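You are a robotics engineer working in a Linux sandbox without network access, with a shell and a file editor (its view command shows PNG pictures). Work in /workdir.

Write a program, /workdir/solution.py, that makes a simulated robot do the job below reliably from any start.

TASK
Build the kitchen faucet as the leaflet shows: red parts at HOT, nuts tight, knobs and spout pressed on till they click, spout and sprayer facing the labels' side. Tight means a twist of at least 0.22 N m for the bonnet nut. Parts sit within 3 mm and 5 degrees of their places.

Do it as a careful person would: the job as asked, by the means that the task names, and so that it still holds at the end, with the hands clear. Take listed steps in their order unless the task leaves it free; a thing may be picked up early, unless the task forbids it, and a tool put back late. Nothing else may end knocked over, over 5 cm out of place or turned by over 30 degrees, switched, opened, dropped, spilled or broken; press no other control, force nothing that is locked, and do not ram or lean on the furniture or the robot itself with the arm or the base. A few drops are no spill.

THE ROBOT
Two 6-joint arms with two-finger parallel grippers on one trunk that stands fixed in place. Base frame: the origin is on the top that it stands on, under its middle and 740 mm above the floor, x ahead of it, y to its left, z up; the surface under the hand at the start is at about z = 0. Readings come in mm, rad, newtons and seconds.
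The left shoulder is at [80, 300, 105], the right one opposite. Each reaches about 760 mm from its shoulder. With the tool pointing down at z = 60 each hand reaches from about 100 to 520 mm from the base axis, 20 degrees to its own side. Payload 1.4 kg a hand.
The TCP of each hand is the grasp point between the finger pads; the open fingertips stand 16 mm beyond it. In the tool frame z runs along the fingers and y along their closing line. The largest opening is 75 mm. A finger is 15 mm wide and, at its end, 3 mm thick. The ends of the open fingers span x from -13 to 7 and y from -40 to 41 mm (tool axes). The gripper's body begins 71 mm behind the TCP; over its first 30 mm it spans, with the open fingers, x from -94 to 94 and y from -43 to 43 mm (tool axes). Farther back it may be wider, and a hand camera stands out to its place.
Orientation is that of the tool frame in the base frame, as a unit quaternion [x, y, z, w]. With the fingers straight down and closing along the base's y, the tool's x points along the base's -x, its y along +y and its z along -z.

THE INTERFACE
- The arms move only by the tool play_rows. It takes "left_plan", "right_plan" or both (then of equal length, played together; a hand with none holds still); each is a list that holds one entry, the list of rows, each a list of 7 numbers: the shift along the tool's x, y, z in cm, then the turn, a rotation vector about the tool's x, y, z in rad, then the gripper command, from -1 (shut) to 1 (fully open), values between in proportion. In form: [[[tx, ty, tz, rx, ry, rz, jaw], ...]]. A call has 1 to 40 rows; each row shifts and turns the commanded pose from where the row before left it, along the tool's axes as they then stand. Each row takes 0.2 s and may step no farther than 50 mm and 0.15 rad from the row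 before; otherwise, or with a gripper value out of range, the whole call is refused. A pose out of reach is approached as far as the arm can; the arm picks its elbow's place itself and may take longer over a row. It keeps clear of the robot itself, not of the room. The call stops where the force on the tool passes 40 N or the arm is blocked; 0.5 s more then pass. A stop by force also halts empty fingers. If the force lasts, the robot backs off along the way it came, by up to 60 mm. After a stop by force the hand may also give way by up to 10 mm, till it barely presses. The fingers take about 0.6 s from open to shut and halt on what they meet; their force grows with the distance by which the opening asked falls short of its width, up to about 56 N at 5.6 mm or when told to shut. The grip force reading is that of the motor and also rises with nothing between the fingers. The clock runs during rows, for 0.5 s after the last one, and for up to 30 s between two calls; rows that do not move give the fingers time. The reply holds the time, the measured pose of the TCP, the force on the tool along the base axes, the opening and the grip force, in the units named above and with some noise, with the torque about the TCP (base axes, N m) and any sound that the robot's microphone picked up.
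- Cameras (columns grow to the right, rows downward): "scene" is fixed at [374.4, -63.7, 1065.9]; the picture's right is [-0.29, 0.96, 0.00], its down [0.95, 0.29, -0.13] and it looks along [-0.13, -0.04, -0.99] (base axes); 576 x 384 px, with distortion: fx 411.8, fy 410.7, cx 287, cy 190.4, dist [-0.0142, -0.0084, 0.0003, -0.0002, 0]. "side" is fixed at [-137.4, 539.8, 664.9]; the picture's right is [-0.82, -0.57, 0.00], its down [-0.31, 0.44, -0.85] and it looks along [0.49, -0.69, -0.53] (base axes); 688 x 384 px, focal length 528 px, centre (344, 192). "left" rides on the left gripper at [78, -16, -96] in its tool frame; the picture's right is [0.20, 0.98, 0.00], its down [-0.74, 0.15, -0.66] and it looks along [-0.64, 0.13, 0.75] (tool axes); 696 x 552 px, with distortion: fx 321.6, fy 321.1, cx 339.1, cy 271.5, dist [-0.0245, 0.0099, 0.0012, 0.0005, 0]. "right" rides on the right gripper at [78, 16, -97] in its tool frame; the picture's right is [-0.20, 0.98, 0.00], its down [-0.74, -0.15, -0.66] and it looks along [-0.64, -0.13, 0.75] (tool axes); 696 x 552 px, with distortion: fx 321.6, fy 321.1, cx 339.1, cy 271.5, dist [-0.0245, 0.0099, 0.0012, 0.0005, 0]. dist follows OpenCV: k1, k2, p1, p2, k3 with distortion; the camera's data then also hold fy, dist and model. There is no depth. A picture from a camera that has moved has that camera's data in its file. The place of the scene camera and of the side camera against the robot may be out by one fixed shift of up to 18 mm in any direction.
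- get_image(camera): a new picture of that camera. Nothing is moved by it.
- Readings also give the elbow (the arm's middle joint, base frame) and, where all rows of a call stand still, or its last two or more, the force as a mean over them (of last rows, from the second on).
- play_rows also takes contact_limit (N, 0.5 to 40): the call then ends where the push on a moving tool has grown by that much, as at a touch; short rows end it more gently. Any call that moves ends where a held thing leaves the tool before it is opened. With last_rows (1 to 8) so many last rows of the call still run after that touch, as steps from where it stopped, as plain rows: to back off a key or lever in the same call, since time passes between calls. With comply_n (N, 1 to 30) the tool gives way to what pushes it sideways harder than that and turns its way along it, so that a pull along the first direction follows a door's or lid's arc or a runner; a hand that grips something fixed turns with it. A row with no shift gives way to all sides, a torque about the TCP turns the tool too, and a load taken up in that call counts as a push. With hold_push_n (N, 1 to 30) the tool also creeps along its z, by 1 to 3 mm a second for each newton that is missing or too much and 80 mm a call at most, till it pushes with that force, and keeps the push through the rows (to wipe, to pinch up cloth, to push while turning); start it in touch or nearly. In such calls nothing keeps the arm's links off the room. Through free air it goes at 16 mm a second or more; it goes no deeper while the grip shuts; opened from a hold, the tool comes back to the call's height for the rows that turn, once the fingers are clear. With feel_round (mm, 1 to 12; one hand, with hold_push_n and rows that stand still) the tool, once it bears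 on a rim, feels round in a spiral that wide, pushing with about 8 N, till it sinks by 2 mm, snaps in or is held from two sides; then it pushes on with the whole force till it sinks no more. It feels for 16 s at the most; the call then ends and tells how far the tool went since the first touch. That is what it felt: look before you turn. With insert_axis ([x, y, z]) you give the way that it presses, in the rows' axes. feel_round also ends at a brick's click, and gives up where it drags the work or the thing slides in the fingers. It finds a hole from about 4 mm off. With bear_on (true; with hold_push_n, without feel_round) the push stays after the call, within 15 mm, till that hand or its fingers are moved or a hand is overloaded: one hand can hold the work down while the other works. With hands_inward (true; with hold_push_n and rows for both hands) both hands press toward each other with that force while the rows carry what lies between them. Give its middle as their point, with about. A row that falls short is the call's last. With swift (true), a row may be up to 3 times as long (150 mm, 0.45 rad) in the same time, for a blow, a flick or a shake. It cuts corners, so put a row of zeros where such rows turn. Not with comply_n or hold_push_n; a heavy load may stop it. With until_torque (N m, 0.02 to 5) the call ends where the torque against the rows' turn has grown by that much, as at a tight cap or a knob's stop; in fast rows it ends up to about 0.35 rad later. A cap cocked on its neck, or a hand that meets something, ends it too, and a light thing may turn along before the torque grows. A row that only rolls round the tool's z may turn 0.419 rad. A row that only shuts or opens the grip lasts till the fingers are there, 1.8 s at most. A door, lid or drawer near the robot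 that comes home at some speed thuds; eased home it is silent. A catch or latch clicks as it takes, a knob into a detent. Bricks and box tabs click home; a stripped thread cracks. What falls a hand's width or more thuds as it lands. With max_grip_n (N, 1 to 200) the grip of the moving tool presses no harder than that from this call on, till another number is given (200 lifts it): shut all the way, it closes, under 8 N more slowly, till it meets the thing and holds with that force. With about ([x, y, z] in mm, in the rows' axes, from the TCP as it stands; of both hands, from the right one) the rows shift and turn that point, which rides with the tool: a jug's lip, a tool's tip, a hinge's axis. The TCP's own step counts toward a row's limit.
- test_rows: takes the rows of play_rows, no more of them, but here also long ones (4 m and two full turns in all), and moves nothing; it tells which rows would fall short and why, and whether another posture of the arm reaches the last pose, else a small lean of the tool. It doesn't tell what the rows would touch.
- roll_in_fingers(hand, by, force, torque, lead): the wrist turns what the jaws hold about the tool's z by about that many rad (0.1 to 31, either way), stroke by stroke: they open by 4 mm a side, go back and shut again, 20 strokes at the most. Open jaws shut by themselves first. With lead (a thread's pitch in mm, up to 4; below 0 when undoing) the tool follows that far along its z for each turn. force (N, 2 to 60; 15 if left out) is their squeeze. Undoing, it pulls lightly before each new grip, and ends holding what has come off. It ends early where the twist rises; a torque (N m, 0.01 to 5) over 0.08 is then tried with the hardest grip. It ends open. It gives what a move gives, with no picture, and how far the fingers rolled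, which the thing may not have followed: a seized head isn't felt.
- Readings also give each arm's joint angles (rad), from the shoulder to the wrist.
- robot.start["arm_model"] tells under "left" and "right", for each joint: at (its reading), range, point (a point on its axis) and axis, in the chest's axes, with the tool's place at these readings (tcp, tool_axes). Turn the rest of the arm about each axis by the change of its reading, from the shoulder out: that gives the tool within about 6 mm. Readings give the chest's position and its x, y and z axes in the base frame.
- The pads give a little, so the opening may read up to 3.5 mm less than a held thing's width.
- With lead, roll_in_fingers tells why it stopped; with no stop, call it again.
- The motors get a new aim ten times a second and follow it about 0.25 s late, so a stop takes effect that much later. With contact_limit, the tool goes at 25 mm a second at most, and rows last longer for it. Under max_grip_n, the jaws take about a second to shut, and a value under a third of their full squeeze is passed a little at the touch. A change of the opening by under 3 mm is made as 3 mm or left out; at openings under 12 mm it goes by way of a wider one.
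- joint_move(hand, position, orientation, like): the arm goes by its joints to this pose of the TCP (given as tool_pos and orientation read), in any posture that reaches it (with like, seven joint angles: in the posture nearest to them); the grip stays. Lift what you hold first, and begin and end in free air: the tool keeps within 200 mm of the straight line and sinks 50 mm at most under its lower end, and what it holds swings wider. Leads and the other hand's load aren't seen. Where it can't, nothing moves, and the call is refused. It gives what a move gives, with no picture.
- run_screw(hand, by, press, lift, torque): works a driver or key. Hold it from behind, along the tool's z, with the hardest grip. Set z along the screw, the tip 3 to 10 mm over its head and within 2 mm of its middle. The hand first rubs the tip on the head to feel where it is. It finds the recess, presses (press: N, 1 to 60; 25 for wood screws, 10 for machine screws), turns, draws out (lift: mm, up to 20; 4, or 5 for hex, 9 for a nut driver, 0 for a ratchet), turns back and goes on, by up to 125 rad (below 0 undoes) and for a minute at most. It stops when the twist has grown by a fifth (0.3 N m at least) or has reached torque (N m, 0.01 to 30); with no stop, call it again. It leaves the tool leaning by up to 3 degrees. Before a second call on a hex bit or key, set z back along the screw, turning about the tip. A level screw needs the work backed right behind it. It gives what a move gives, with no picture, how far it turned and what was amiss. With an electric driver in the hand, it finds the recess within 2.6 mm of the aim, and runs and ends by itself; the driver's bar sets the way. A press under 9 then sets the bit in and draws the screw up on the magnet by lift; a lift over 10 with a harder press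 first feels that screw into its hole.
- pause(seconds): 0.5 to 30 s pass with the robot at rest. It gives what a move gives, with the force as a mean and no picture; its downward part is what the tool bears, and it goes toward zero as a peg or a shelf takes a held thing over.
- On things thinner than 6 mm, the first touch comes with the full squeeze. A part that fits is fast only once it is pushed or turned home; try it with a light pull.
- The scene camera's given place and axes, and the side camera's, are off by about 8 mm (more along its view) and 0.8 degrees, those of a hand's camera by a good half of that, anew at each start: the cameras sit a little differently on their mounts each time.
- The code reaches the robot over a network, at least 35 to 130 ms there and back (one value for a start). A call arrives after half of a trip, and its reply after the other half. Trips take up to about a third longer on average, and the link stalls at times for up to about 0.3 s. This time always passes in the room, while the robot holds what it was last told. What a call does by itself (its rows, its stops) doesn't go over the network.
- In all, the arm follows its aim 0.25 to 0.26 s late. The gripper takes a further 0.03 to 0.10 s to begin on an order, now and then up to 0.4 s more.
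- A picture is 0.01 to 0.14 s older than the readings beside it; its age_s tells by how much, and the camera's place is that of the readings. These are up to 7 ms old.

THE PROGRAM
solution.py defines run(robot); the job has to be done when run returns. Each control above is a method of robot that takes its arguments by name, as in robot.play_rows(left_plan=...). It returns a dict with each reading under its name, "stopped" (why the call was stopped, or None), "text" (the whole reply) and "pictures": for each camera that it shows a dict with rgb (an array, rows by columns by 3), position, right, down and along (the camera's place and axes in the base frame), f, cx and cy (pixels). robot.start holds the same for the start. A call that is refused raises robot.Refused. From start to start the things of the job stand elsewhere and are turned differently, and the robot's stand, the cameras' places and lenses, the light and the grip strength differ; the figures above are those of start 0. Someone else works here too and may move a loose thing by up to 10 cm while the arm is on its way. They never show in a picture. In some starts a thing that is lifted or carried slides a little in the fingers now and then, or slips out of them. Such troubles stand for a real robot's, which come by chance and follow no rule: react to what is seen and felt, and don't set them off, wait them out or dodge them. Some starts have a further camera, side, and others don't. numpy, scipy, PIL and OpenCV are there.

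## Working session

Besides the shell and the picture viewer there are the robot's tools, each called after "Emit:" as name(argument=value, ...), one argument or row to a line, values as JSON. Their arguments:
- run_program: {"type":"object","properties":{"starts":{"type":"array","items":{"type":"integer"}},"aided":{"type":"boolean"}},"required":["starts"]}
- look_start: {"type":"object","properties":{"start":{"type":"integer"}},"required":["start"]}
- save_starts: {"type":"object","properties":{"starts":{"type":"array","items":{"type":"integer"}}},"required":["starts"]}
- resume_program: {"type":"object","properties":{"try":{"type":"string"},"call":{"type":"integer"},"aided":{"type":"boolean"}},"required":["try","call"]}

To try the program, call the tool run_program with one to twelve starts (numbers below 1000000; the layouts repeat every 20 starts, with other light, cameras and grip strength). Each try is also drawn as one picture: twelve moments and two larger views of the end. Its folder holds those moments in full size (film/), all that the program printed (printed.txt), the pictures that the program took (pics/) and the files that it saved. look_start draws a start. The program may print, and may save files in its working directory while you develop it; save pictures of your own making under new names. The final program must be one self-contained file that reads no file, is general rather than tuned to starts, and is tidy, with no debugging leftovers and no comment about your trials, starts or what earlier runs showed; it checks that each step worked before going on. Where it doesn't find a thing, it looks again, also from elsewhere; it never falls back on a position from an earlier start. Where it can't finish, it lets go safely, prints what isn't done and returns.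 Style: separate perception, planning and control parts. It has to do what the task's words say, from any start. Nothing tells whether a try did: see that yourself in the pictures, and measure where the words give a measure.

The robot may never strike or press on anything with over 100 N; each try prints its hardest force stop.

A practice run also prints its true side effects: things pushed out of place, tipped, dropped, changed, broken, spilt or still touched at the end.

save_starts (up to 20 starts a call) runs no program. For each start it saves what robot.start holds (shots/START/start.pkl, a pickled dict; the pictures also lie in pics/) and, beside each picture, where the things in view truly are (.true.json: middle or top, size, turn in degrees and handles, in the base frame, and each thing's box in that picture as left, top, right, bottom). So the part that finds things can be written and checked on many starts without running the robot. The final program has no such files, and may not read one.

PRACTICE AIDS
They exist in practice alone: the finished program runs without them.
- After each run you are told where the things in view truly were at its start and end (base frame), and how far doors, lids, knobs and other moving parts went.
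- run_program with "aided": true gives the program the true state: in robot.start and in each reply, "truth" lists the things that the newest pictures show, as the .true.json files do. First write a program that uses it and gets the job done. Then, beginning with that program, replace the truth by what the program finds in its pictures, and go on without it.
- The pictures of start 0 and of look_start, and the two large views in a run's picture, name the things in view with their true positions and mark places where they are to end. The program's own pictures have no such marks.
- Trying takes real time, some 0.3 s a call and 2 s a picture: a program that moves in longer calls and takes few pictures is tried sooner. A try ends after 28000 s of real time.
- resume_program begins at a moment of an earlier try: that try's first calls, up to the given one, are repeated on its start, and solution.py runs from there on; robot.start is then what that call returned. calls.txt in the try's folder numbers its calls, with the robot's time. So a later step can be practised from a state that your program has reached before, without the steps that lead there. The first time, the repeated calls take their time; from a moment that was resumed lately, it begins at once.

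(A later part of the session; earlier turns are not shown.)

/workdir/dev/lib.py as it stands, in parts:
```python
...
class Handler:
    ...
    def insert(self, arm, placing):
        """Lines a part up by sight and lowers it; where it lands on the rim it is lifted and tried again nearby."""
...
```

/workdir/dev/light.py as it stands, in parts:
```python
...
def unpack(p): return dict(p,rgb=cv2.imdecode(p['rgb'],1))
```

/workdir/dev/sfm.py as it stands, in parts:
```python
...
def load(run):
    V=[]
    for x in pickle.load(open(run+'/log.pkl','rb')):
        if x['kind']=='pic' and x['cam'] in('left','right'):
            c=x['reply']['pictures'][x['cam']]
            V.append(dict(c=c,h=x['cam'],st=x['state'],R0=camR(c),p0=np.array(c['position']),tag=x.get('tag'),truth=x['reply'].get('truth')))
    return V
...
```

```bash
cd /workdir && cat src/36_find.py; cat dev/light.py; cat tmp/devsol.py; cat lg crop
```

```text
# ======================================================================================
# Perception: finding things on the table
# ======================================================================================

@functools.cache
def probes_of(shape, rest):
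    """For a shape that lies in a given way: points of each colour seen from above, of the air and table beside it."""
    rest = resting(shape, rest)
    skin = carry(rest, shape.skin(4.0))
    spacing, low, high = np.clip(shape.radius / 30, 1.0, 3.0), skin.min(0), skin.max(0)
    axes = [np.arange(a - 1, b + 1, spacing) for a, b in zip(low, high)]
    grid = lattice(axes).reshape(-1, len(axes[2]), 3)
    depths = np.array([shape.distance(carry(inverse(rest), grid), 1.0, colour) for colour in shape.colours])
    tops = np.max((depths < 0) * np.arange(1, len(axes[2]) + 1), 2)
    on_top = (tops == tops.max(0)) & (tops > 0)
    probes = {}
    for colour, depth, columns in zip(shape.colours, depths, on_top):
        if columns.sum() > 0.1 * on_top.sum():
            deep = grid[columns][depth[columns] < 0.6 * max(depth[columns].min(), -5)]
            probes[colour] = scattered(deep[::1 + len(deep) // 2000], 20)
    ground = lattice([np.arange(a - 12, b + 12, 3.0) for a, b in zip(low[:2], high[:2])] + [[0.0]])
    room, nearest = cKDTree(skin[:, :2]).query(ground[:, :2])
    beside = (room > 6) & (room < 10)
    air = scattered(np.c_[ground[beside, :2], skin[nearest[beside], 2]], 24)
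    return {**probes, "not " + shape.colours[on_top.sum(1).argmax()]: air, "table": scattered(ground[beside], 24)}


class TopMap:
    """The colours of some views, laid onto level planes over the table. Known things are left out."""
    CELL, CORNER, COUNTS, BORDER = 4.0, np.array([-40.0, -740.0]), (200, 330), 64
    PLACES = (lattice([np.arange(n) for n in COUNTS]) * CELL + CORNER).reshape(*COUNTS, 2)

    def __init__(self, world, views, left_out=None):
        self.views, self.pixels, self.layers = views, {}, {}
        for view in views:
            view.camera = world.camera(view.posture)
        self.masks = [world.unexplained(view, left_out) for view in views]

    def samples(self, colour, height):
        """For each view the likeness to a colour at a plane's cells, and which of them it shows."""
        if height not in self.pixels:
            places = np.dstack([self.PLACES, np.full(self.COUNTS, height)]).astype(np.float32)
            self.pixels = {kept: self.pixels[kept] for kept in list(self.pixels)[-3:]}
            self.pixels[height] = [view.project(places).astype(np.float16) for view in self.views]
        return [(sample(view.colours[colour], pixels) / np.float32(255), sample(mask, pixels) > 0)
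                for view, mask, pixels in zip(self.views, self.masks, self.pixels[height])]

    def layer(self, colour, height):
        key = colour, 12.0 * round(height / 12)
        if key not in self.layers:
            total, count = 0.03, 0.2
            for likeness, shown in self.samples(colour.split()[-1], key[1]):
                total, count = total + shown * (1 - likeness if " " in colour else likeness), count + shown
            self.layers[key] = np.pad((total / count).astype(np.float32), self.BORDER)
        return self.layers[key]

    def agreement(self, probes, rotation):
        """For each cell, how well the colours fit a thing that stands there with this rotation."""
        total = np.zeros(self.COUNTS, np.float32)
        for colour, points in probes.items():
            points, share = points @ rotation.T, np.zeros(self.COUNTS, np.float32)
            for (i, j), height in zip(np.round(points[:, :2] / self.CELL).astype(int) + self.BORDER, points[:, 2]):
                share += self.layer(colour, height)[i:i + self.COUNTS[0], j:j + self.COUNTS[1]]
            total += np.log(share / len(points) + (0.3 if colour == "table" else 0.03))
        return np.exp(total / len(probes))

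    def candidates(self, thing, rest, allowed, count, floor=0.0):
        """The likeliest poses of a thing that lies in a given way on the table, or on something level so far above it."""
        probes = {colour: points + (colour != "table") * floor * UP for colour, points in probes_of(thing.shape, rest).items()}
        reach = max(np.linalg.norm(points[:, :2], axis=1).max() for points in probes.values())
        yaws = np.arange(0, thing.period(rest) or DEG, np.clip(10 / reach, 4 * DEG, 30 * DEG))
        merits = np.array([self.agreement(probes, turn((0, 0, yaw))) for yaw in yaws]) * allowed
        best, found = merits.max(0), []
        for _ in range(count):
            cell = np.unravel_index(best.argmax(), best.shape)
            frame = shift(*self.PLACES[cell], floor) @ spin(z=yaws[merits[(slice(None), *cell)].argmax()])
            found.append(frame @ resting(thing.shape, rest))
            best[np.linalg.norm(self.PLACES - self.PLACES[cell], axis=2) < max(24, 0.3 * reach)] = 0
        return found


class Tumble:
    """Seeks a thing that may lean on others in any way: among random poses, of which the best are shaken again and again."""
    GREYS, LEVELS = (None, "chrome", "white", "black"), np.arange(0, 200, 12.0)

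    def __init__(self, world, views, thing):
        self.thing, self.random, shape = thing, np.random.default_rng(0), thing.shape
        grid, skin = lattice([np.arange(a - 9, b + 9, 2.0) for a, b in zip(*shape.box)]), shape.skin(3.0)
        depths = {colour: shape.distance(grid, 12.0, colour) for colour in shape.colours}
        self.cores = {colour: scattered(grid[depth < 0.6 * max(depth.min(), -9)], 16)
                      for colour, depth in depths.items() if depth.min() < 0.4 * np.min(list(depths.values()))}
        self.main = min(depths, key=lambda colour: depths[colour].sum())
        self.air = scattered(grid[np.abs(shape.distance(grid) - 8) < 1], 50)
        self.outward = unit(self.air - skin[cKDTree(skin).query(self.air)[1]])
        self.cells = lattice([TopMap.PLACES[:, 0, 0], TopMap.PLACES[0, :, 1], self.LEVELS]).astype(np.float32)
        free = np.ones(len(self.cells), bool)
        for other in world.things:
            free &= other.shape.distance(carry(inverse(world.frame(other)), self.cells), 3) > 1
        self.volumes, inner = {}, slice(TopMap.BORDER, -TopMap.BORDER)
        for colour in self.cores:
            top = TopMap(world, views, self.GREYS if colour in self.GREYS else (None, colour))
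            volume = np.dstack([top.layer(colour, level)[inner, inner] for level in self.LEVELS])
            self.volumes[colour] = volume * free.reshape(volume.shape)

    def likeness(self, colour, places):
        index = (places - self.cells[0]) / [TopMap.CELL, TopMap.CELL, self.LEVELS[1]]
        return ndimage.map_coordinates(self.volumes[colour], np.moveaxis(index, -1, 0), order=0)

    def merits(self, frames):
        beside = (1 - (frames[:, 2, :3] @ self.outward.T) ** 2) ** 2 + 1e-6
        total = np.log(np.average(1.1 - self.likeness(self.main, carry(frames, self.air)), 1, beside))
        for colour, points in self.cores.items():
            total += (1 + (colour == self.main)) * np.log(self.likeness(colour, carry(frames, points)).mean(1) + 0.05)
        return total - 10 * (frames[:, 2, 2] < np.cos(self.thing.most_tilt))

    def turned(self, rotations, points, places=None):
        """Poses that turn each about one of the points, and take that to a place."""
        pivots, rotations = self.random.choice(points, len(rotations)), rotations.as_matrix()
        return pose_array((pivots if places is None else places) - np.einsum("nij,nj->ni", rotations, pivots), rotations)

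    def candidates(self, allowed, count):
        shape, random, cores, frames = self.thing.shape, self.random, np.vstack(list(self.cores.values())), []
        for colour, points in self.cores.items():
            odds = (self.volumes[colour] * allowed[..., None]).ravel() ** 4
            places = random.choice(self.cells, 30000, p=odds / odds.sum())
            frames.append(self.turned(Rotation.random(len(places), random), points, places))
        frames = np.vstack(frames)
        marks = scattered(cores, 3) if self.thing.symmetry else shape.middle + 15 * np.array([-UP, UP])
        for size in np.geomspace(20, 3, 9):
            frames = frames[np.argsort(-self.merits(frames))]
            first = np.unique(np.round(carry(frames, marks) / 24), axis=0, return_index=True)[1]
            best = frames[np.sort(first)[:int(100 * size)]]
            turns = Rotation.from_rotvec(random.normal(0, size / (shape.radius + 20), (16 * len(best), 3)))
            shaken = np.repeat(best, 16, 0) @ self.turned(turns, cores)
            shaken[:, :3, 3] += random.normal(0, size / 4, (len(shaken), 3))
            frames = np.vstack([best, shaken])
        places = carry(frames, marks).reshape(len(frames), -1)
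        return frames[spread_out(places, self.merits(frames), max(12, shape.radius / 4), count)]


class Clutter:
    """Whatever else is in the way: the space that views show, but never as bare table or as a known thing."""
    LAYER = 12.0
    HEIGHTS = np.arange(LAYER / 2, 330, LAYER)

    def __init__(self, top, world):
        filled = []
        for height in self.HEIGHTS:
            likeness, shown = (np.array(part) for part in zip(*top.samples("bare", height)))
            filled.append(np.any(shown & (likeness < 0.3), 0) & ~np.any(shown & (likeness > 0.7), 0))
        filled = ndimage.grey_closing(ndimage.grey_opening(np.dstack(filled), (3, 3, 1)), (5, 5, 1))
        cells = np.argwhere(filled)
        places = np.c_[TopMap.PLACES[cells[:, 0], cells[:, 1]], self.HEIGHTS[cells[:, 2]]]
        for shape, frame in [(STAND, np.eye(4))] + [(thing.shape, world.frame(thing)) for thing in world.things]:
            filled[tuple(cells[shape.distance(carry(inverse(frame), places), 10) < 10].T)] = False
        filled[..., 2:] = np.logical_and.accumulate(filled[..., 2:], 2)
        inside = ndimage.distance_transform_edt(ndimage.binary_fill_holes(filled[..., 2]), TopMap.CELL)
        likely = filled & (self.HEIGHTS < 70 + 1.4 * np.maximum(inside[..., None] - 45, 0))
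        self.fields = [self.field(part) for part in (filled, likely)]

    def field(self, filled):
        """Each cell's distance from the filled ones."""
        level = [cv2.distanceTransform(np.uint8(~layer), cv2.DIST_L2, cv2.DIST_MASK_PRECISE) for layer in np.moveaxis(filled, 2, 0)]
        level = (TopMap.CELL * np.minimum(np.dstack(level), 200)) ** 2
        return np.sqrt(np.dstack([np.min(level + np.float32(self.HEIGHTS - height) ** 2, 2) for height in self.HEIGHTS]))

    def distances(self, points):
        """The distances from all that may be filled, and from what likely is: wide things alone are taken as tall."""
        index = (points - np.r_[TopMap.CORNER, self.HEIGHTS[0]]) / [TopMap.CELL, TopMap.CELL, self.LAYER]
        return [ndimage.map_coordinates(field, np.moveaxis(index, -1, 0), order=1, mode="nearest") - TopMap.CELL / 2
                for field in self.fields]


class Trial:
    """A guess at a thing's pose, and what has come of fitting it to views. A round one's ends differ most end on."""

    def __init__(self, world, thing, frame, spread, parent, views):
        self.world, self.thing, self.frame, self.spread, self.parent, self.fits = world, thing, frame, spread, parent, []
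        world.put(thing, frame, spread, parent)
        eyes = np.array([view.camera[:3, 3] for view in views]) - world.middle(thing)
        worth = np.array([world.sight(view, thing) ** 2 for view in views]) / np.linalg.norm(eyes, axis=1)
        if not thing.symmetry and not upright(world.frame(thing)):
            worth[np.argmax(worth * (unit(eyes) @ world.frame(thing)[:3, 2]))] *= 3
        self.views = [views[k] for k in np.argsort(worth)[::-1] if worth[k] > 0]
        self.state = world.state()

    def adopt(self):
        self.world.put(self.thing, self.frame, self.spread, self.parent)
        self.world.restore(self.state)

    def advance(self):
        if len(self.fits) < len(self.views):
            self.adopt()
            self.fits.append(self.world.measure(self.views[len(self.fits)], self.thing, 0.4, 2))
            self.state = self.world.state()

    def merit(self):
        """Edges count in all views; each colour in its best one, since glare washes them out."""
        support, share, likeness = *np.reshape([(fit.support, fit.share) for fit in self.fits], (-1, 2)).T, {}
        for fit in self.fits:
            for colour, value in fit.likeness.items():
                likeness[colour] = max(value, likeness.get(colour, 0.0))
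        seen = ramp(share.max(initial=0), 0, 0.5)
        return (share ** 2 @ support + 0.04) / (share @ share + 0.2) * np.sqrt(seen * overall(likeness))


Guesses = namedtuple("Guesses", "frames spread odds", defaults=(1.0,))


def locate(world, thing, groups, views, least, parent=None):
    """Puts a thing at the guess that fits the views best; each group drops its worse ones view by view. Gives the merit."""
    before, merit, best = world.state(), 0.0, None
    for frames, spread, odds in groups:
        trials = [Trial(world, thing, frame, spread, parent, views) for frame in frames]
        for keep in (len(trials), len(trials) // 4 + 5, 3, 2):
            trials = trials[:keep]
            for trial in trials:
                trial.advance()
            trials.sort(key=Trial.merit, reverse=True)
        if trials and odds * trials[0].merit() > max(merit, least):
            merit, best = odds * trials[0].merit(), trials[0]
        world.restore(before)
    world.forget(thing)
    if best:
        best.adopt()
    return merit


class Finder:
    """Finds the kit's things in the views of a survey. A part in doubt may have fallen since it was last seen;
    if it never was, the search spreads from the middle of the table."""
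    LEAST = 0.33

    def __init__(self, world, kit):
        self.world, self.kit, self.doubted, self.missing = world, kit, set(), set()
        self.last = defaultdict(functools.partial(shift, *TopMap.PLACES.mean((0, 1))))
        reach = np.min([np.linalg.norm(TopMap.PLACES - SHOULDER[hand][:2], axis=2) for hand in HANDS], 0)
        self.allowed = (reach < 680) & (TopMap.PLACES[..., 0] > -10)

    def holes(self):
        """The poses of a thing that stands in a free hole of the holder."""
        if self.kit.holder not in self.world.things:
            return []
        taken = [self.world.frame(thing)[:2, 3] for thing in self.world.things
                 if thing is not self.kit.holder and thing.parent is None]
        frames = [self.world.frame(self.kit.holder) @ shift(y=y, z=HOLDER_FLOOR) for y in (-HOLDER_HOLE, HOLDER_HOLE)]
        return [frame for frame in frames if all(np.linalg.norm(frame[:2, 3] - place) > 25 for place in taken)]

    def find_body(self, views):
        """Until the body has been seen, the two arms' views don't agree: each arm tries by itself."""
        world, body, before, found = self.world, self.kit.body, self.world.state(), []
        for hand in HANDS:
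            own = [view for view in views if view.posture.hand == hand]
            frames = TopMap(world, own).candidates(body, UPRIGHT, self.allowed, 3)
            frames += [frame @ shift(y=2 * BODY.middle[1]) @ spin(z=np.pi) for frame in frames]
            if merit := locate(world, body, [Guesses(frames, doubt(15, 0.05, 0.05, 4))], own, self.LEAST):
                found.append((merit, world.frame(body)))
            world.restore(before)
            world.forget(body)
        if found:
            world.put(body, max(found, key=lambda pair: pair[0])[1], doubt(8, 0.05, 0.05, 2))

    def calibrate(self, views):
        """Fits the body in one arm's views, beginning with each of the best, and keeps what suits them all most."""
        world, body, before, results = self.world, self.kit.body, self.world.state(), []
        views = sorted((view for view in views if world.sight(view, body) > 0.3), key=lambda view: -world.sight(view, body))
        for first in range(min(len(views), 3)):
            world.restore(before)
            fits = [world.measure(view, body, 0.52, 6) for view in views[first:] + views[:first]]
            results.append((sum(fit.support * fit.share for fit in fits), world.state()))
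        world.restore(max(results, key=lambda pair: pair[0], default=(0, before))[1])

    def standing(self, thing, top):
        """Guesses at a thing that stands upright: where its colours show, or in the holder."""
        kit = self.kit
        count = 0 if thing is kit.spout else 14 if thing in (kit.plate, kit.ring) else 5
        frames = top.candidates(thing, UPRIGHT, self.allowed, count)
        if thing not in kit.swivelling:
            return Guesses(frames, doubt(6, 0.05, 0.05, 30 if thing in kit.cartridges else 5), self.odds(thing))
        yaws, spread = (YAWS, doubt(3, 1, 0.8, 4)) if thing is kit.spout else (YAWS[::3], doubt(5, 0.5, 0.05, 15))
        return Guesses([frame @ spin(z=yaw) for frame in frames + self.holes() for yaw in yaws], spread, self.odds(thing))

    def odds(self, thing):
        """Wood and chrome show weak edges, and a cartridge little colour: less will do while they are known to stand."""
        faint = self.kit.holder, self.kit.spout, *self.kit.cartridges
        return 1.25 if thing in faint and thing not in self.doubted else 1.0

    def fallen(self, part, top):
        """Guesses at a part that has fallen: in its rests on the table or higher up, as it last was, and leaning anyhow."""
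        def lying(rest, count, floor):
            frames = top.candidates(part, rest, near, count, floor)
            end_for_end = pose(2 * part.shape.middle[2] * UP) @ spin(x=np.pi)
            return frames + [frame @ end_for_end for frame in frames if rest == ON_SIDE and not part.symmetry]

        near = self.allowed * np.exp(-np.sum((TopMap.PLACES - self.last[part][:2, 3]) ** 2, 2) / 450 ** 2)
        groups = [Guesses(lying(rest, 6, 0), doubt(6, 0.3, 0.5, 12)) for rest in part.rests]
        higher = [frame for rest in part.rests for floor in (24, 48, 72) for frame in lying(rest, 3, floor)]
        leaning = [self.last[part], *Tumble(self.world, top.views, part).candidates(near, 30)]
        return groups + [Guesses(higher, doubt(6, 8, 1, 12), 0.85), Guesses(leaning, doubt(5, 6, 7, 7), 0.85)]

    def lodged(self, part):
        """Guesses at a part with its foot in its seat: right in, or so little that it leans toward its outlet."""
        mouth = self.world.frame(self.kit.body) @ part.seat @ shift(z=part.entry)
        ways = [spin(y=-lean * DEG) @ shift(z=-depth) for lean, depth in ((0, part.entry), (11, 9), (22, 7))]
        return Guesses([mouth @ turned @ way for turned in ALL_TURNS for way in ways], doubt(2, 3, 3, 4))

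    def find(self, thing, views):
        self.world.forget(thing)
        top = TopMap(self.world, views)
        groups = [self.standing(thing, top)] + (self.fallen(thing, top) if thing in self.doubted else [])
        if thing in self.doubted and thing in self.kit.swivelling and self.kit.body in self.world.things:
            groups.append(self.lodged(thing))
        merit = locate(self.world, thing, groups, views, self.LEAST)
        return self.find_ends(thing, views) if merit and thing in (self.kit.plate, self.kit.holder) else merit

    def find_ends(self, thing, views):
        """A long thing also fits fairly well when shifted along its length, above all from one hole to the next."""
        reach = VALVE_Y["red"] if thing is self.kit.plate else HOLDER_HOLE
        frames = [self.world.frame(thing) @ shift(y=y) for y in np.linspace(-reach, reach, 9)]
        spread = doubt(6, 0.05, 0.05, 3) + (thing in self.doubted) * doubt(0, 3, 3, 0)
        return locate(self.world, thing, [Guesses(frames, spread, self.odds(thing))], views, self.LEAST)

    def lose(self, thing):
        """Forgets a thing's pose but for where to look for it."""
        if thing in self.world.things:
            self.last[thing] = self.world.frame(thing)
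            self.world.forget(thing)

    def take_stock(self, views):
        """Finds the body, once, and anew all that lies loose: first where it was, then elsewhere.
        Tells whether all is there that was not missing before."""
        world, kit = self.world, self.kit
        order = [*kit.knobs, *kit.nuts, kit.holder, kit.sprayer, kit.spout, kit.plate, *kit.cartridges, kit.ring]
        for thing in order:
            if thing.parent is None or thing in self.doubted:
                self.lose(thing)
        if kit.body not in world.things:
            self.find_body(views)
        for hand in HANDS if kit.body in world.things else ():
            self.calibrate([view for view in views if view.posture.hand == hand])
        for thing in order:
            if thing not in world.things and thing in self.last and thing not in self.doubted:
                guess = Guesses([self.last[thing]], doubt(4, 0.3, 0.3, 5), self.odds(thing) if thing is kit.spout else 1.0)
                if not locate(world, thing, [guess], views, self.LEAST) and thing in kit.parts:
                    self.doubted.add(thing)
        for thing in order:
            if thing not in world.things:
                self.find(thing, views)
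        if all(nut in world.things and nut.parent is None for nut in kit.nuts):
            seats = sorted((nut.seat for nut in kit.nuts), key=lambda seat: seat[1, 3])
            for nut, seat in zip(sorted(kit.nuts, key=lambda nut: world.frame(nut)[1, 3]), seats):
                nut.seat = seat
        self.map_clutter(views)
        missed, self.missing = self.missing, {kit.body, *order} - set(world.things)
        return self.missing <= missed

    def map_clutter(self, views):
        self.world.clutter = Clutter(TopMap(self.world, views), self.world)
"""small dumps of a World, for offline replay of looks"""
import sys;sys.path.insert(0,'/workdir/dev')
from hx import *
def things_of(kit): return [kit.body,kit.holder]+kit.parts
def dump_world(W,kit):
    m={t:i for i,t in enumerate(things_of(kit))};key=lambda k:m[k] if k in m else (m[k[0]],k[1]) if k[0] in m else k
    return dict(slots={key(k):v for k,v in W.belief.slots.items()},mean=W.belief.mean.copy(),cov=W.belief.covariance.copy(),things=[m[t] for t in W.things],
        put=[(t.anchor,m.get(t.parent,t.parent),getattr(t,'seat',None)) for t in m],postures={h:p.joints for h,p in W.postures.items()},looked={h:p.joints for h,p in W.looked_from.items()},
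        gaps=dict(W.gaps),stated=dict(W.stated),tints={h:np.copy(v) for h,v in W.table_tints.items()})
def load_world(d,kit):
    T=things_of(kit);W=World.__new__(World);W.belief=Belief();W.clutter=None;W.held_views=[]
    key=lambda k:T[k] if isinstance(k,int) else (T[k[0]],k[1]) if isinstance(k[0],int) else k
    W.belief.slots={key(k):v for k,v in d['slots'].items()};W.belief.mean=d['mean'].copy();W.belief.covariance=d['cov'].copy();W.things=[T[i] for i in d['things']]
    for t,(a,p,s) in zip(T,d['put']):
        t.anchor=a;t.parent=T[p] if isinstance(p,int) else p
        if s is not None: t.seat=s
    W.postures={h:Posture(h,j) for h,j in d['postures'].items()};W.looked_from={h:Posture(h,j) for h,j in d['looked'].items()}
    W.gaps=dict(d['gaps']);W.stated=d['stated'];W.table_tints={h:np.copy(v) for h,v in d['tints'].items()}
    return W
def pack(p): return dict(p,rgb=cv2.imencode('.png',p['rgb'])[1])
def unpack(p): return dict(p,rgb=cv2.imdecode(p['rgb'],1))
import sys; sys.path.insert(0,'/workdir/dev')
from dbg import *
def run(robot):
    drive(robot)
#!/usr/bin/env python3
import sys,re,glob
d=glob.glob('/workdir/runs/'+sys.argv[1])[0];a,b=int(sys.argv[2]),int(sys.argv[3]);fl=' '.join(sys.argv[4:])
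for l in open(d+'/log.txt'):
    m=re.match(r'\[(\d+) (\d+)s\]\s*(.*)',l)
    if not m or not a<=int(m[1])<=b: continue
    t=m[3]
    if 'e' in fl and not re.match(r'!!|STEP|MISS|find|RIM|tight|way_out|>>.*(limit|left the|heard|short|block)',t): continue
    if re.match('route|settled|bear 0|yaw|stock',t) and not any(k in fl and t.startswith(w) for k,w in dict(r='route',t='settled',b='bear',y='yaw',k='stock').items()): continue
    if t.startswith('see'):
        if 's' not in fl: continue
        t=re.sub(r'(\w+ )?(\w{3})\w* ([\d.]+)/[\d.]+ ([\d.]+)mm ([\d.]+)d',lambda m:f'{m[2]} {m[3][1:]} {m[4]}/{m[5]}',t)
    t=t.replace('the force on the tool changed by as much as was asked; the commanded pose now lies on the row\'s line, as far along as the tool got','touch').replace('; the commanded pose is now the measured one','').replace('stopped in ','').replace(' hand)',')')
    print(m[1],t[:(400 if 'w' in fl else 170)])
#!/usr/bin/env python3
# crop cols scale x0 y0 x1 y1 RUN n n n  -> tmp/a.png from overlay jpgs
import sys,cv2,numpy as np,glob
cols,sc=int(sys.argv[1]),float(sys.argv[2]);b=[int(a) for a in sys.argv[3:7]];ims=[];run=None
import os
if os.path.exists('/workdir/tmp/a.png'): os.remove('/workdir/tmp/a.png')
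for a in sys.argv[7:]:
    if '_' in a: run=a;continue
    f=min(glob.glob(f'/workdir/runs/{run}/o*.jpg'),key=lambda f:abs(int(f[-8:-4])-int(a)-.1));a=f[-8:-4]
    i=cv2.imread(f)[b[1]:b[3],b[0]:b[2]]
    i=cv2.resize(i,None,fx=sc,fy=sc,interpolation=cv2.INTER_AREA if sc<1 else cv2.INTER_CUBIC);cv2.putText(i,run[:3]+run[9:]+':'+a,(4,14),0,0.5,(0,255,255),1);ims.append(i)
while len(ims)%cols: ims.append(np.zeros_like(ims[0]))
cv2.imwrite('/workdir/tmp/a.png',np.vstack([np.hstack(ims[k:k+cols]) for k in range(0,len(ims),cols)]))
```

```bash
cd /workdir && ./lg 055_start910 85 135 -s y | head -70; ./crop 3 0.7 480 380 1180 1104 055_start910 96 104 106 113 118 121
```

```text
88 see bod .73 0.3/0.1; pla .70 0.1/0.0; kno .88 0.0/0.0; car .71 0.1/0.0; car .83 0.4/0.3; car .82 1.2/0.4
89 left red cartridge [0.2 -0.4 0.3 -0.0]
89 accept True red cartridge [0.2 -0.4 0.3 -0.0]
89 STEP 2 blue cartridge
91 see r pla .72 2.0/0.2; car .69 0.4/0.2; kno .71 0.3/0.1; car .67 0.3/0.0; car .70 0.4/8.3; car .80 0.1/1.5
93 see r pla .80 0.5/0.1; car .79 0.9/0.3; kno .74 0.2/0.0; car .77 0.2/0.1; car .77 0.1/7.1
96 see r pla .81 0.6/0.1; car .86 0.3/0.1; kno .73 0.2/0.0; car .79 0.1/0.3; car .81 0.2/2.3
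99 felt [-0.3 -0.1 1.4] [0.1 -0.3 -0.0] F [0.5, -0.6, 1.4]
99 reached blue cartridge right cost 2.1 pitch 10 head 4 lean 10 [0.8 -0.8 49.5] goal None miss [-0.3 -0.1 1.4]
100 gap 10.6 56.3
100 way_out [10.0 0.0 0.0]
104 see r car .77 0.7/0.7; car .75 1.3/1.4; pla .79 1.0/0.1; car .87 0.1/0.0; kno .76 0.3/0.1
106 pair 0.70 twins 1
106 see r car .79 0.2/0.4; car .77 0.2/0.9; bod .70 1.6/0.2; spo .53 1.3/0.4
110 pair 0.72 0.84 twins 1
110 see r car .79 0.0/0.1; car .80 0.3/0.4; bod .66 0.4/0.1; spo .56 0.5/0.1
113 pair 0.70 0.81 twins 1
113 see r car .80 0.1/0.1; car .80 0.2/0.2; bod .67 0.3/0.1; spo .60 0.1/0.1
116 >> row 5 (right): touch
117 >> row 1 (right): touch
117 felt [-0.5 -0.4 7.3] [-0.1 -0.6 0.2] F [0.3, 1.1, 0.2]
118 pair 0.58 0.68 twins 1
118 see r car .72 0.1/0.1; car .70 0.4/0.2; hol .73 0.4/0.1; spo .49 1.0/0.0
118 entered blue cartridge [0.2 0.7 5.3] -> [0.2 0.3 5.6]
119 stroke 18 rows -> True turned -0.2 F [1.8, 0.0, 6.0] T [-0.06, -0.03, -0.03] gap 10.6
121 felt [-0.8 -0.4 6.8] [0.4 -0.8 -0.1] F [-2.0, -0.2, 8.2]
122 pair 0.60 0.71 twins 1
122 see r car .73 0.1/0.0; car .73 0.3/0.1; car .72 0.1/0.6; hol .76 0.7/0.1; spo .44 0.0/0.0
122 entered blue cartridge [0.2 0.3 4.8] -> [0.1 0.1 4.9]
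123 stroke 26 rows -> True turned 12.4 F [1.1, -0.1, 6.6] T [-0.02, -0.03, -0.02] gap 10.6
125 felt [-0.5 -0.1 6.8] [0.4 -0.7 -0.1] F [-0.2, 0.2, 11.3]
126 pair 0.56 0.67 twins 2
126 see r car .75 0.1/0.2; car .75 0.4/1.6; bod .72 0.7/0.2; hol .78 0.1/0.2; spo .68 0.6/0.6
126 entered blue cartridge [0.0 0.1 5.0] -> [0.0 0.0 5.1]
127 stroke 34 rows -> True turned 0.3 F [1.3, 0.9, 5.8] T [-0.04, -0.01, -0.02] gap 10.6
129 felt [-0.7 -0.4 7.2] [0.4 -0.5 0.0] F [-0.5, -0.1, 9.5]
130 pair 0.51 0.57 0.70 twins 2
130 see r car .72 0.1/0.2; car .72 0.2/0.7; bod .75 0.4/0.1; hol .80 0.1/0.0; spo .71 0.3/0.3
130 entered blue cartridge [0.5 -0.2 5.1] -> [0.3 -0.0 4.9]
```

View /workdir/tmp/a.png

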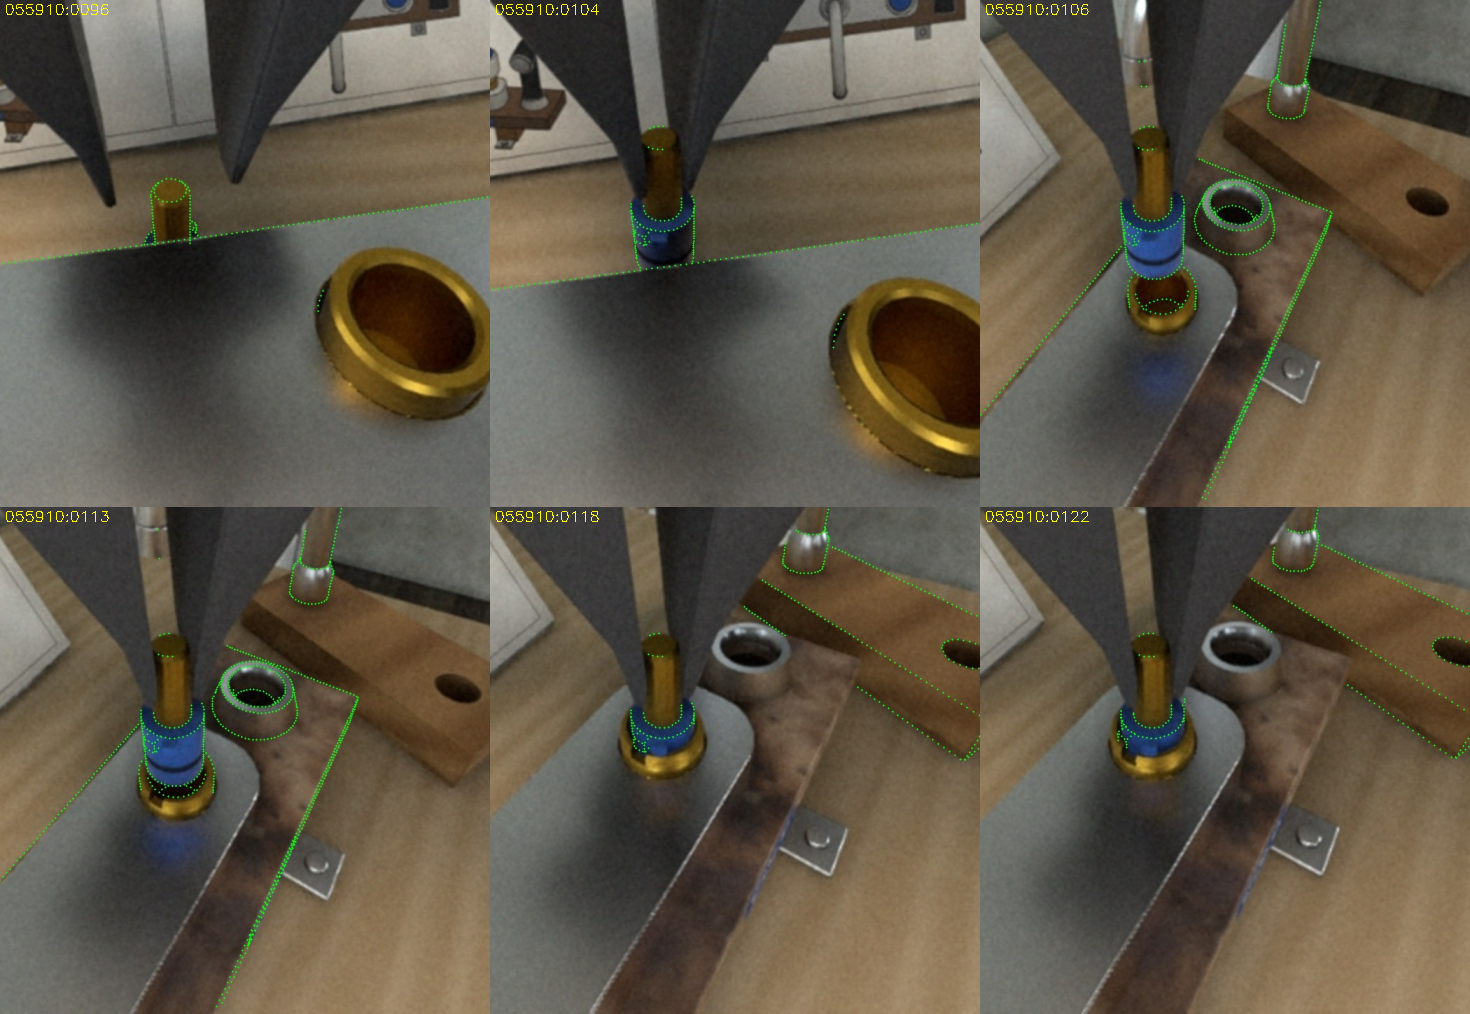

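```bash
cd /workdir && cat > tmp/y1.py <<'E'
import sys;sys.path.insert(0,'/workdir/dev')
from light import *
import pickle,glob
run=sys.argv[1]
ims=[]
for n in sys.argv[2:]:
    d=pickle.load(open(f'runs/{run}/w{int(n):04d}.pkl','rb'))
    p=unpack(d['picture']);im=p['rgb'][::-1,::-1]
    im=cv2.resize(im[260:440,310:420],None,fx=4,fy=4,interpolation=cv2.INTER_CUBIC)
    ims.append(np.clip(im.astype(float)*1.5,0,255).astype(np.uint8))
cv2.imwrite('tmp/a.png',np.hstack(ims)[...,::-1])
E
python3 tmp/y1.py 055_start910 104 106 113 118; cat src/20_kit.py | head -74; grep -n "def pair\|def better_yaw\|def refit\|def watch" -A14 dev/dbg.py | head -120
```

```text
# ======================================================================================
# The kit. The body's frame lies on the table under the middle socket; +y is HOT, the labels face -x.
# ======================================================================================

STONE_TOP, SOCKET_TOP, GUIDE_TOP = 43.7, 78.0, 58.0
VALVE_Y = {"red": 101.6, "blue": -101.6}
GUIDE_Y = -172.1


def socket(y):
    return Lathe([(0, STONE_TOP), (13.3, STONE_TOP), (13.3, 77.2), (12.5, SOCKET_TOP), (11, SOCKET_TOP), (10.2, 77.2),
                  (10.2, 52), (0, 52)], "brass", shift(y=y))


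def cartridge(colour):
    return Shape(Lathe([(0, 0), (9.8, 0), (9.8, 25.5), (0, 25.5)], colour),
                 Slab((-1.9, 1.9), (-12.7, 12.7), (21, 25.3), colour),
                 Lathe([(0, 25.4), (5.9, 25.4), (5.9, 51.8), (4.8, 53.3), (0, 53.3)], "brass"))


def knob(colour):
    return Shape(Lathe([(8.2, -0.4), (17.3, -0.4), (17.4, 0.1), (21.3, 1.5), (23.6, 5.9), (23.8, 27.2), (22.5, 32.9),
                        (18.9, 33.2), (0, 33.2), (0, 24), (6, 24), (6, 1.8), (8.1, 0.1)], "white"),
                 Lathe([(0, 33), (18.9, 33), (18.8, 33.9), (0, 36)], colour))


def arc_point(angle):
    """A point in the middle of the spout's arc, counted from the top of its riser."""
    return np.array([60 * (np.cos(angle) - 1), 0.0, 118 + 60 * np.sin(angle)])


def gooseneck():
    return Tube([(0, 0, 51), *map(arc_point, np.linspace(0, np.pi, 19)), (-120, 0, 114)], 9.4, "chrome")


BODY = Shape(Slab((-42, 42), (-205, 140), (24.4, STONE_TOP), "stone"),
             socket(0), *map(socket, VALVE_Y.values()),
             Lathe([(11, STONE_TOP), (20.9, STONE_TOP), (17, GUIDE_TOP), (13.4, GUIDE_TOP), (11, 54)], "chrome",
                   shift(y=GUIDE_Y)),
             *[Slab((-42.1, -41), (y - 20, y + 20), (26.7, 40.9), colour) for colour, y in VALVE_Y.items()],
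             rough=[Slab((-6.5, 6.5), (-90, 90), (STONE_TOP, 56), "brass"),
                    *[Slab((-40, 40), (y - 15, y + 15), (0, 24.4), None) for y in (-135, 115)],
                    *[Slab((-62, 62), (y - 12, y + 12), (0, 5), None) for y in (-135, 115)]])
PLATE = Shape(Slab((-26.8, 26.8), (-129, 129), (0, 24.4), "chrome", 14, [(0, y, 14.3) for y in (-101.6, 0, 101.6)]))
NUT = Shape(Lathe([(13.5, 0), (17.2, 0), (17.2, 11), (16.9, 11.5), (6.6, 11.5), (6.6, 9), (13.5, 9)], "brass"))
RING = Shape(Lathe([(14.1, 0), (21.6, 0), (22, 8.3), (17.9, 14.6), (14.1, 14.6)], "chrome"))
SPOUT = Shape(Lathe([(0, 0), (9.8, 0), (9.8, 24.5), (0, 24.5)], "brass"),
              Lathe([(0, 24.5), (13.2, 24.5), (13.2, 43.7), (9.7, 50.5), (0, 50.5)], "chrome"), gooseneck(),
              Lathe([(0, 103), (11, 103), (11, 118), (0, 118)], "chrome", shift(x=-120)))
SPRAYER_HEAD = shift(z=104.2) @ spin(y=79 * DEG)
SPRAYER = Shape(Lathe([(0, 0), (10.1, 0), (10.1, 28.4), (15, 28.4), (15, 33.9), (13.2, 39.8), (14.5, 101), (0, 101)],
                      "black"),
                Lathe([(0, -27.4), (16.7, -27.4), (12.5, 12.5), (0, 12.5)], "black", SPRAYER_HEAD),
                Slab((15, 18.2), (-4.9, 4.9), (61.3, 104.7), "chrome"))
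HOLDER_HOLE, HOLDER_FLOOR = 55.0, 6.5
HOLDER = Shape(Slab((-35, 35), (-85, 85), (0, 29.5), "wood", 0, [(0, y, 11.2) for y in (-HOLDER_HOLE, HOLDER_HOLE)]))


UPRIGHT, ON_SIDE, UPSIDE_DOWN = (0, 0), (0, 90), (0, 180)
ANY_WAY_UP, FLAT = (ON_SIDE, UPSIDE_DOWN), ((90, 0), (-90, 0))


def rest_of(frame):
    return tuple(turn_vector(frame[:3, :3]) / DEG)


@functools.cache
def resting(shape, rest):
    """The pose of a shape on the table at the origin. A rest is a turn from upright, as a vector in degrees."""
    frame = spin(*np.multiply(rest, DEG))
    place = np.r_[carry(frame, shape.middle)[:2], carry(frame, shape.skin(2.0))[:, 2].min()]
    return frame if rest == UPRIGHT else pose(-place) @ frame
37:def watch(s,arm,*a):
38-    FITS.clear();got=[];d=dump_world(s.world,s.kit)
39-    def look():
40-        p=arm.picture();T=things_of(s.kit)
41-        pickle.dump(dict(world=d,picture=pack(p),hand=arm.hand,n=CUR['R'].n,focus=T.index(a[0]) if a and a[0] else None,by=sys._getframe(3).f_code.co_name),open('w%04d.pkl'%CUR['R'].n,'wb'))
42-        got.append(s.world.view(arm.hand,p));return got[0]
43-    arm.look=look
44-    try: return _watch(s,arm,*a)
45-    finally:
46-        del arm.look
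47-        log('   see',arm.hand[0],'; '.join(x for _,x in FITS))
48-        if got: overlay(s.world,got[0],[t for t in dict.fromkeys(t for t,_ in FITS) if t in s.world.things],'o%04d.jpg'%CUR['R'].n)
49-Handler.watch=watch
50-def stock(s,r,b,views):
51-    log('stock',' | '.join(f'{t.name} {f1(s.world.frame(t)[:2,3])} {heading(s.world.frame(t))/DEG:.0f}' for t in s.world.things if t.parent is None))
```

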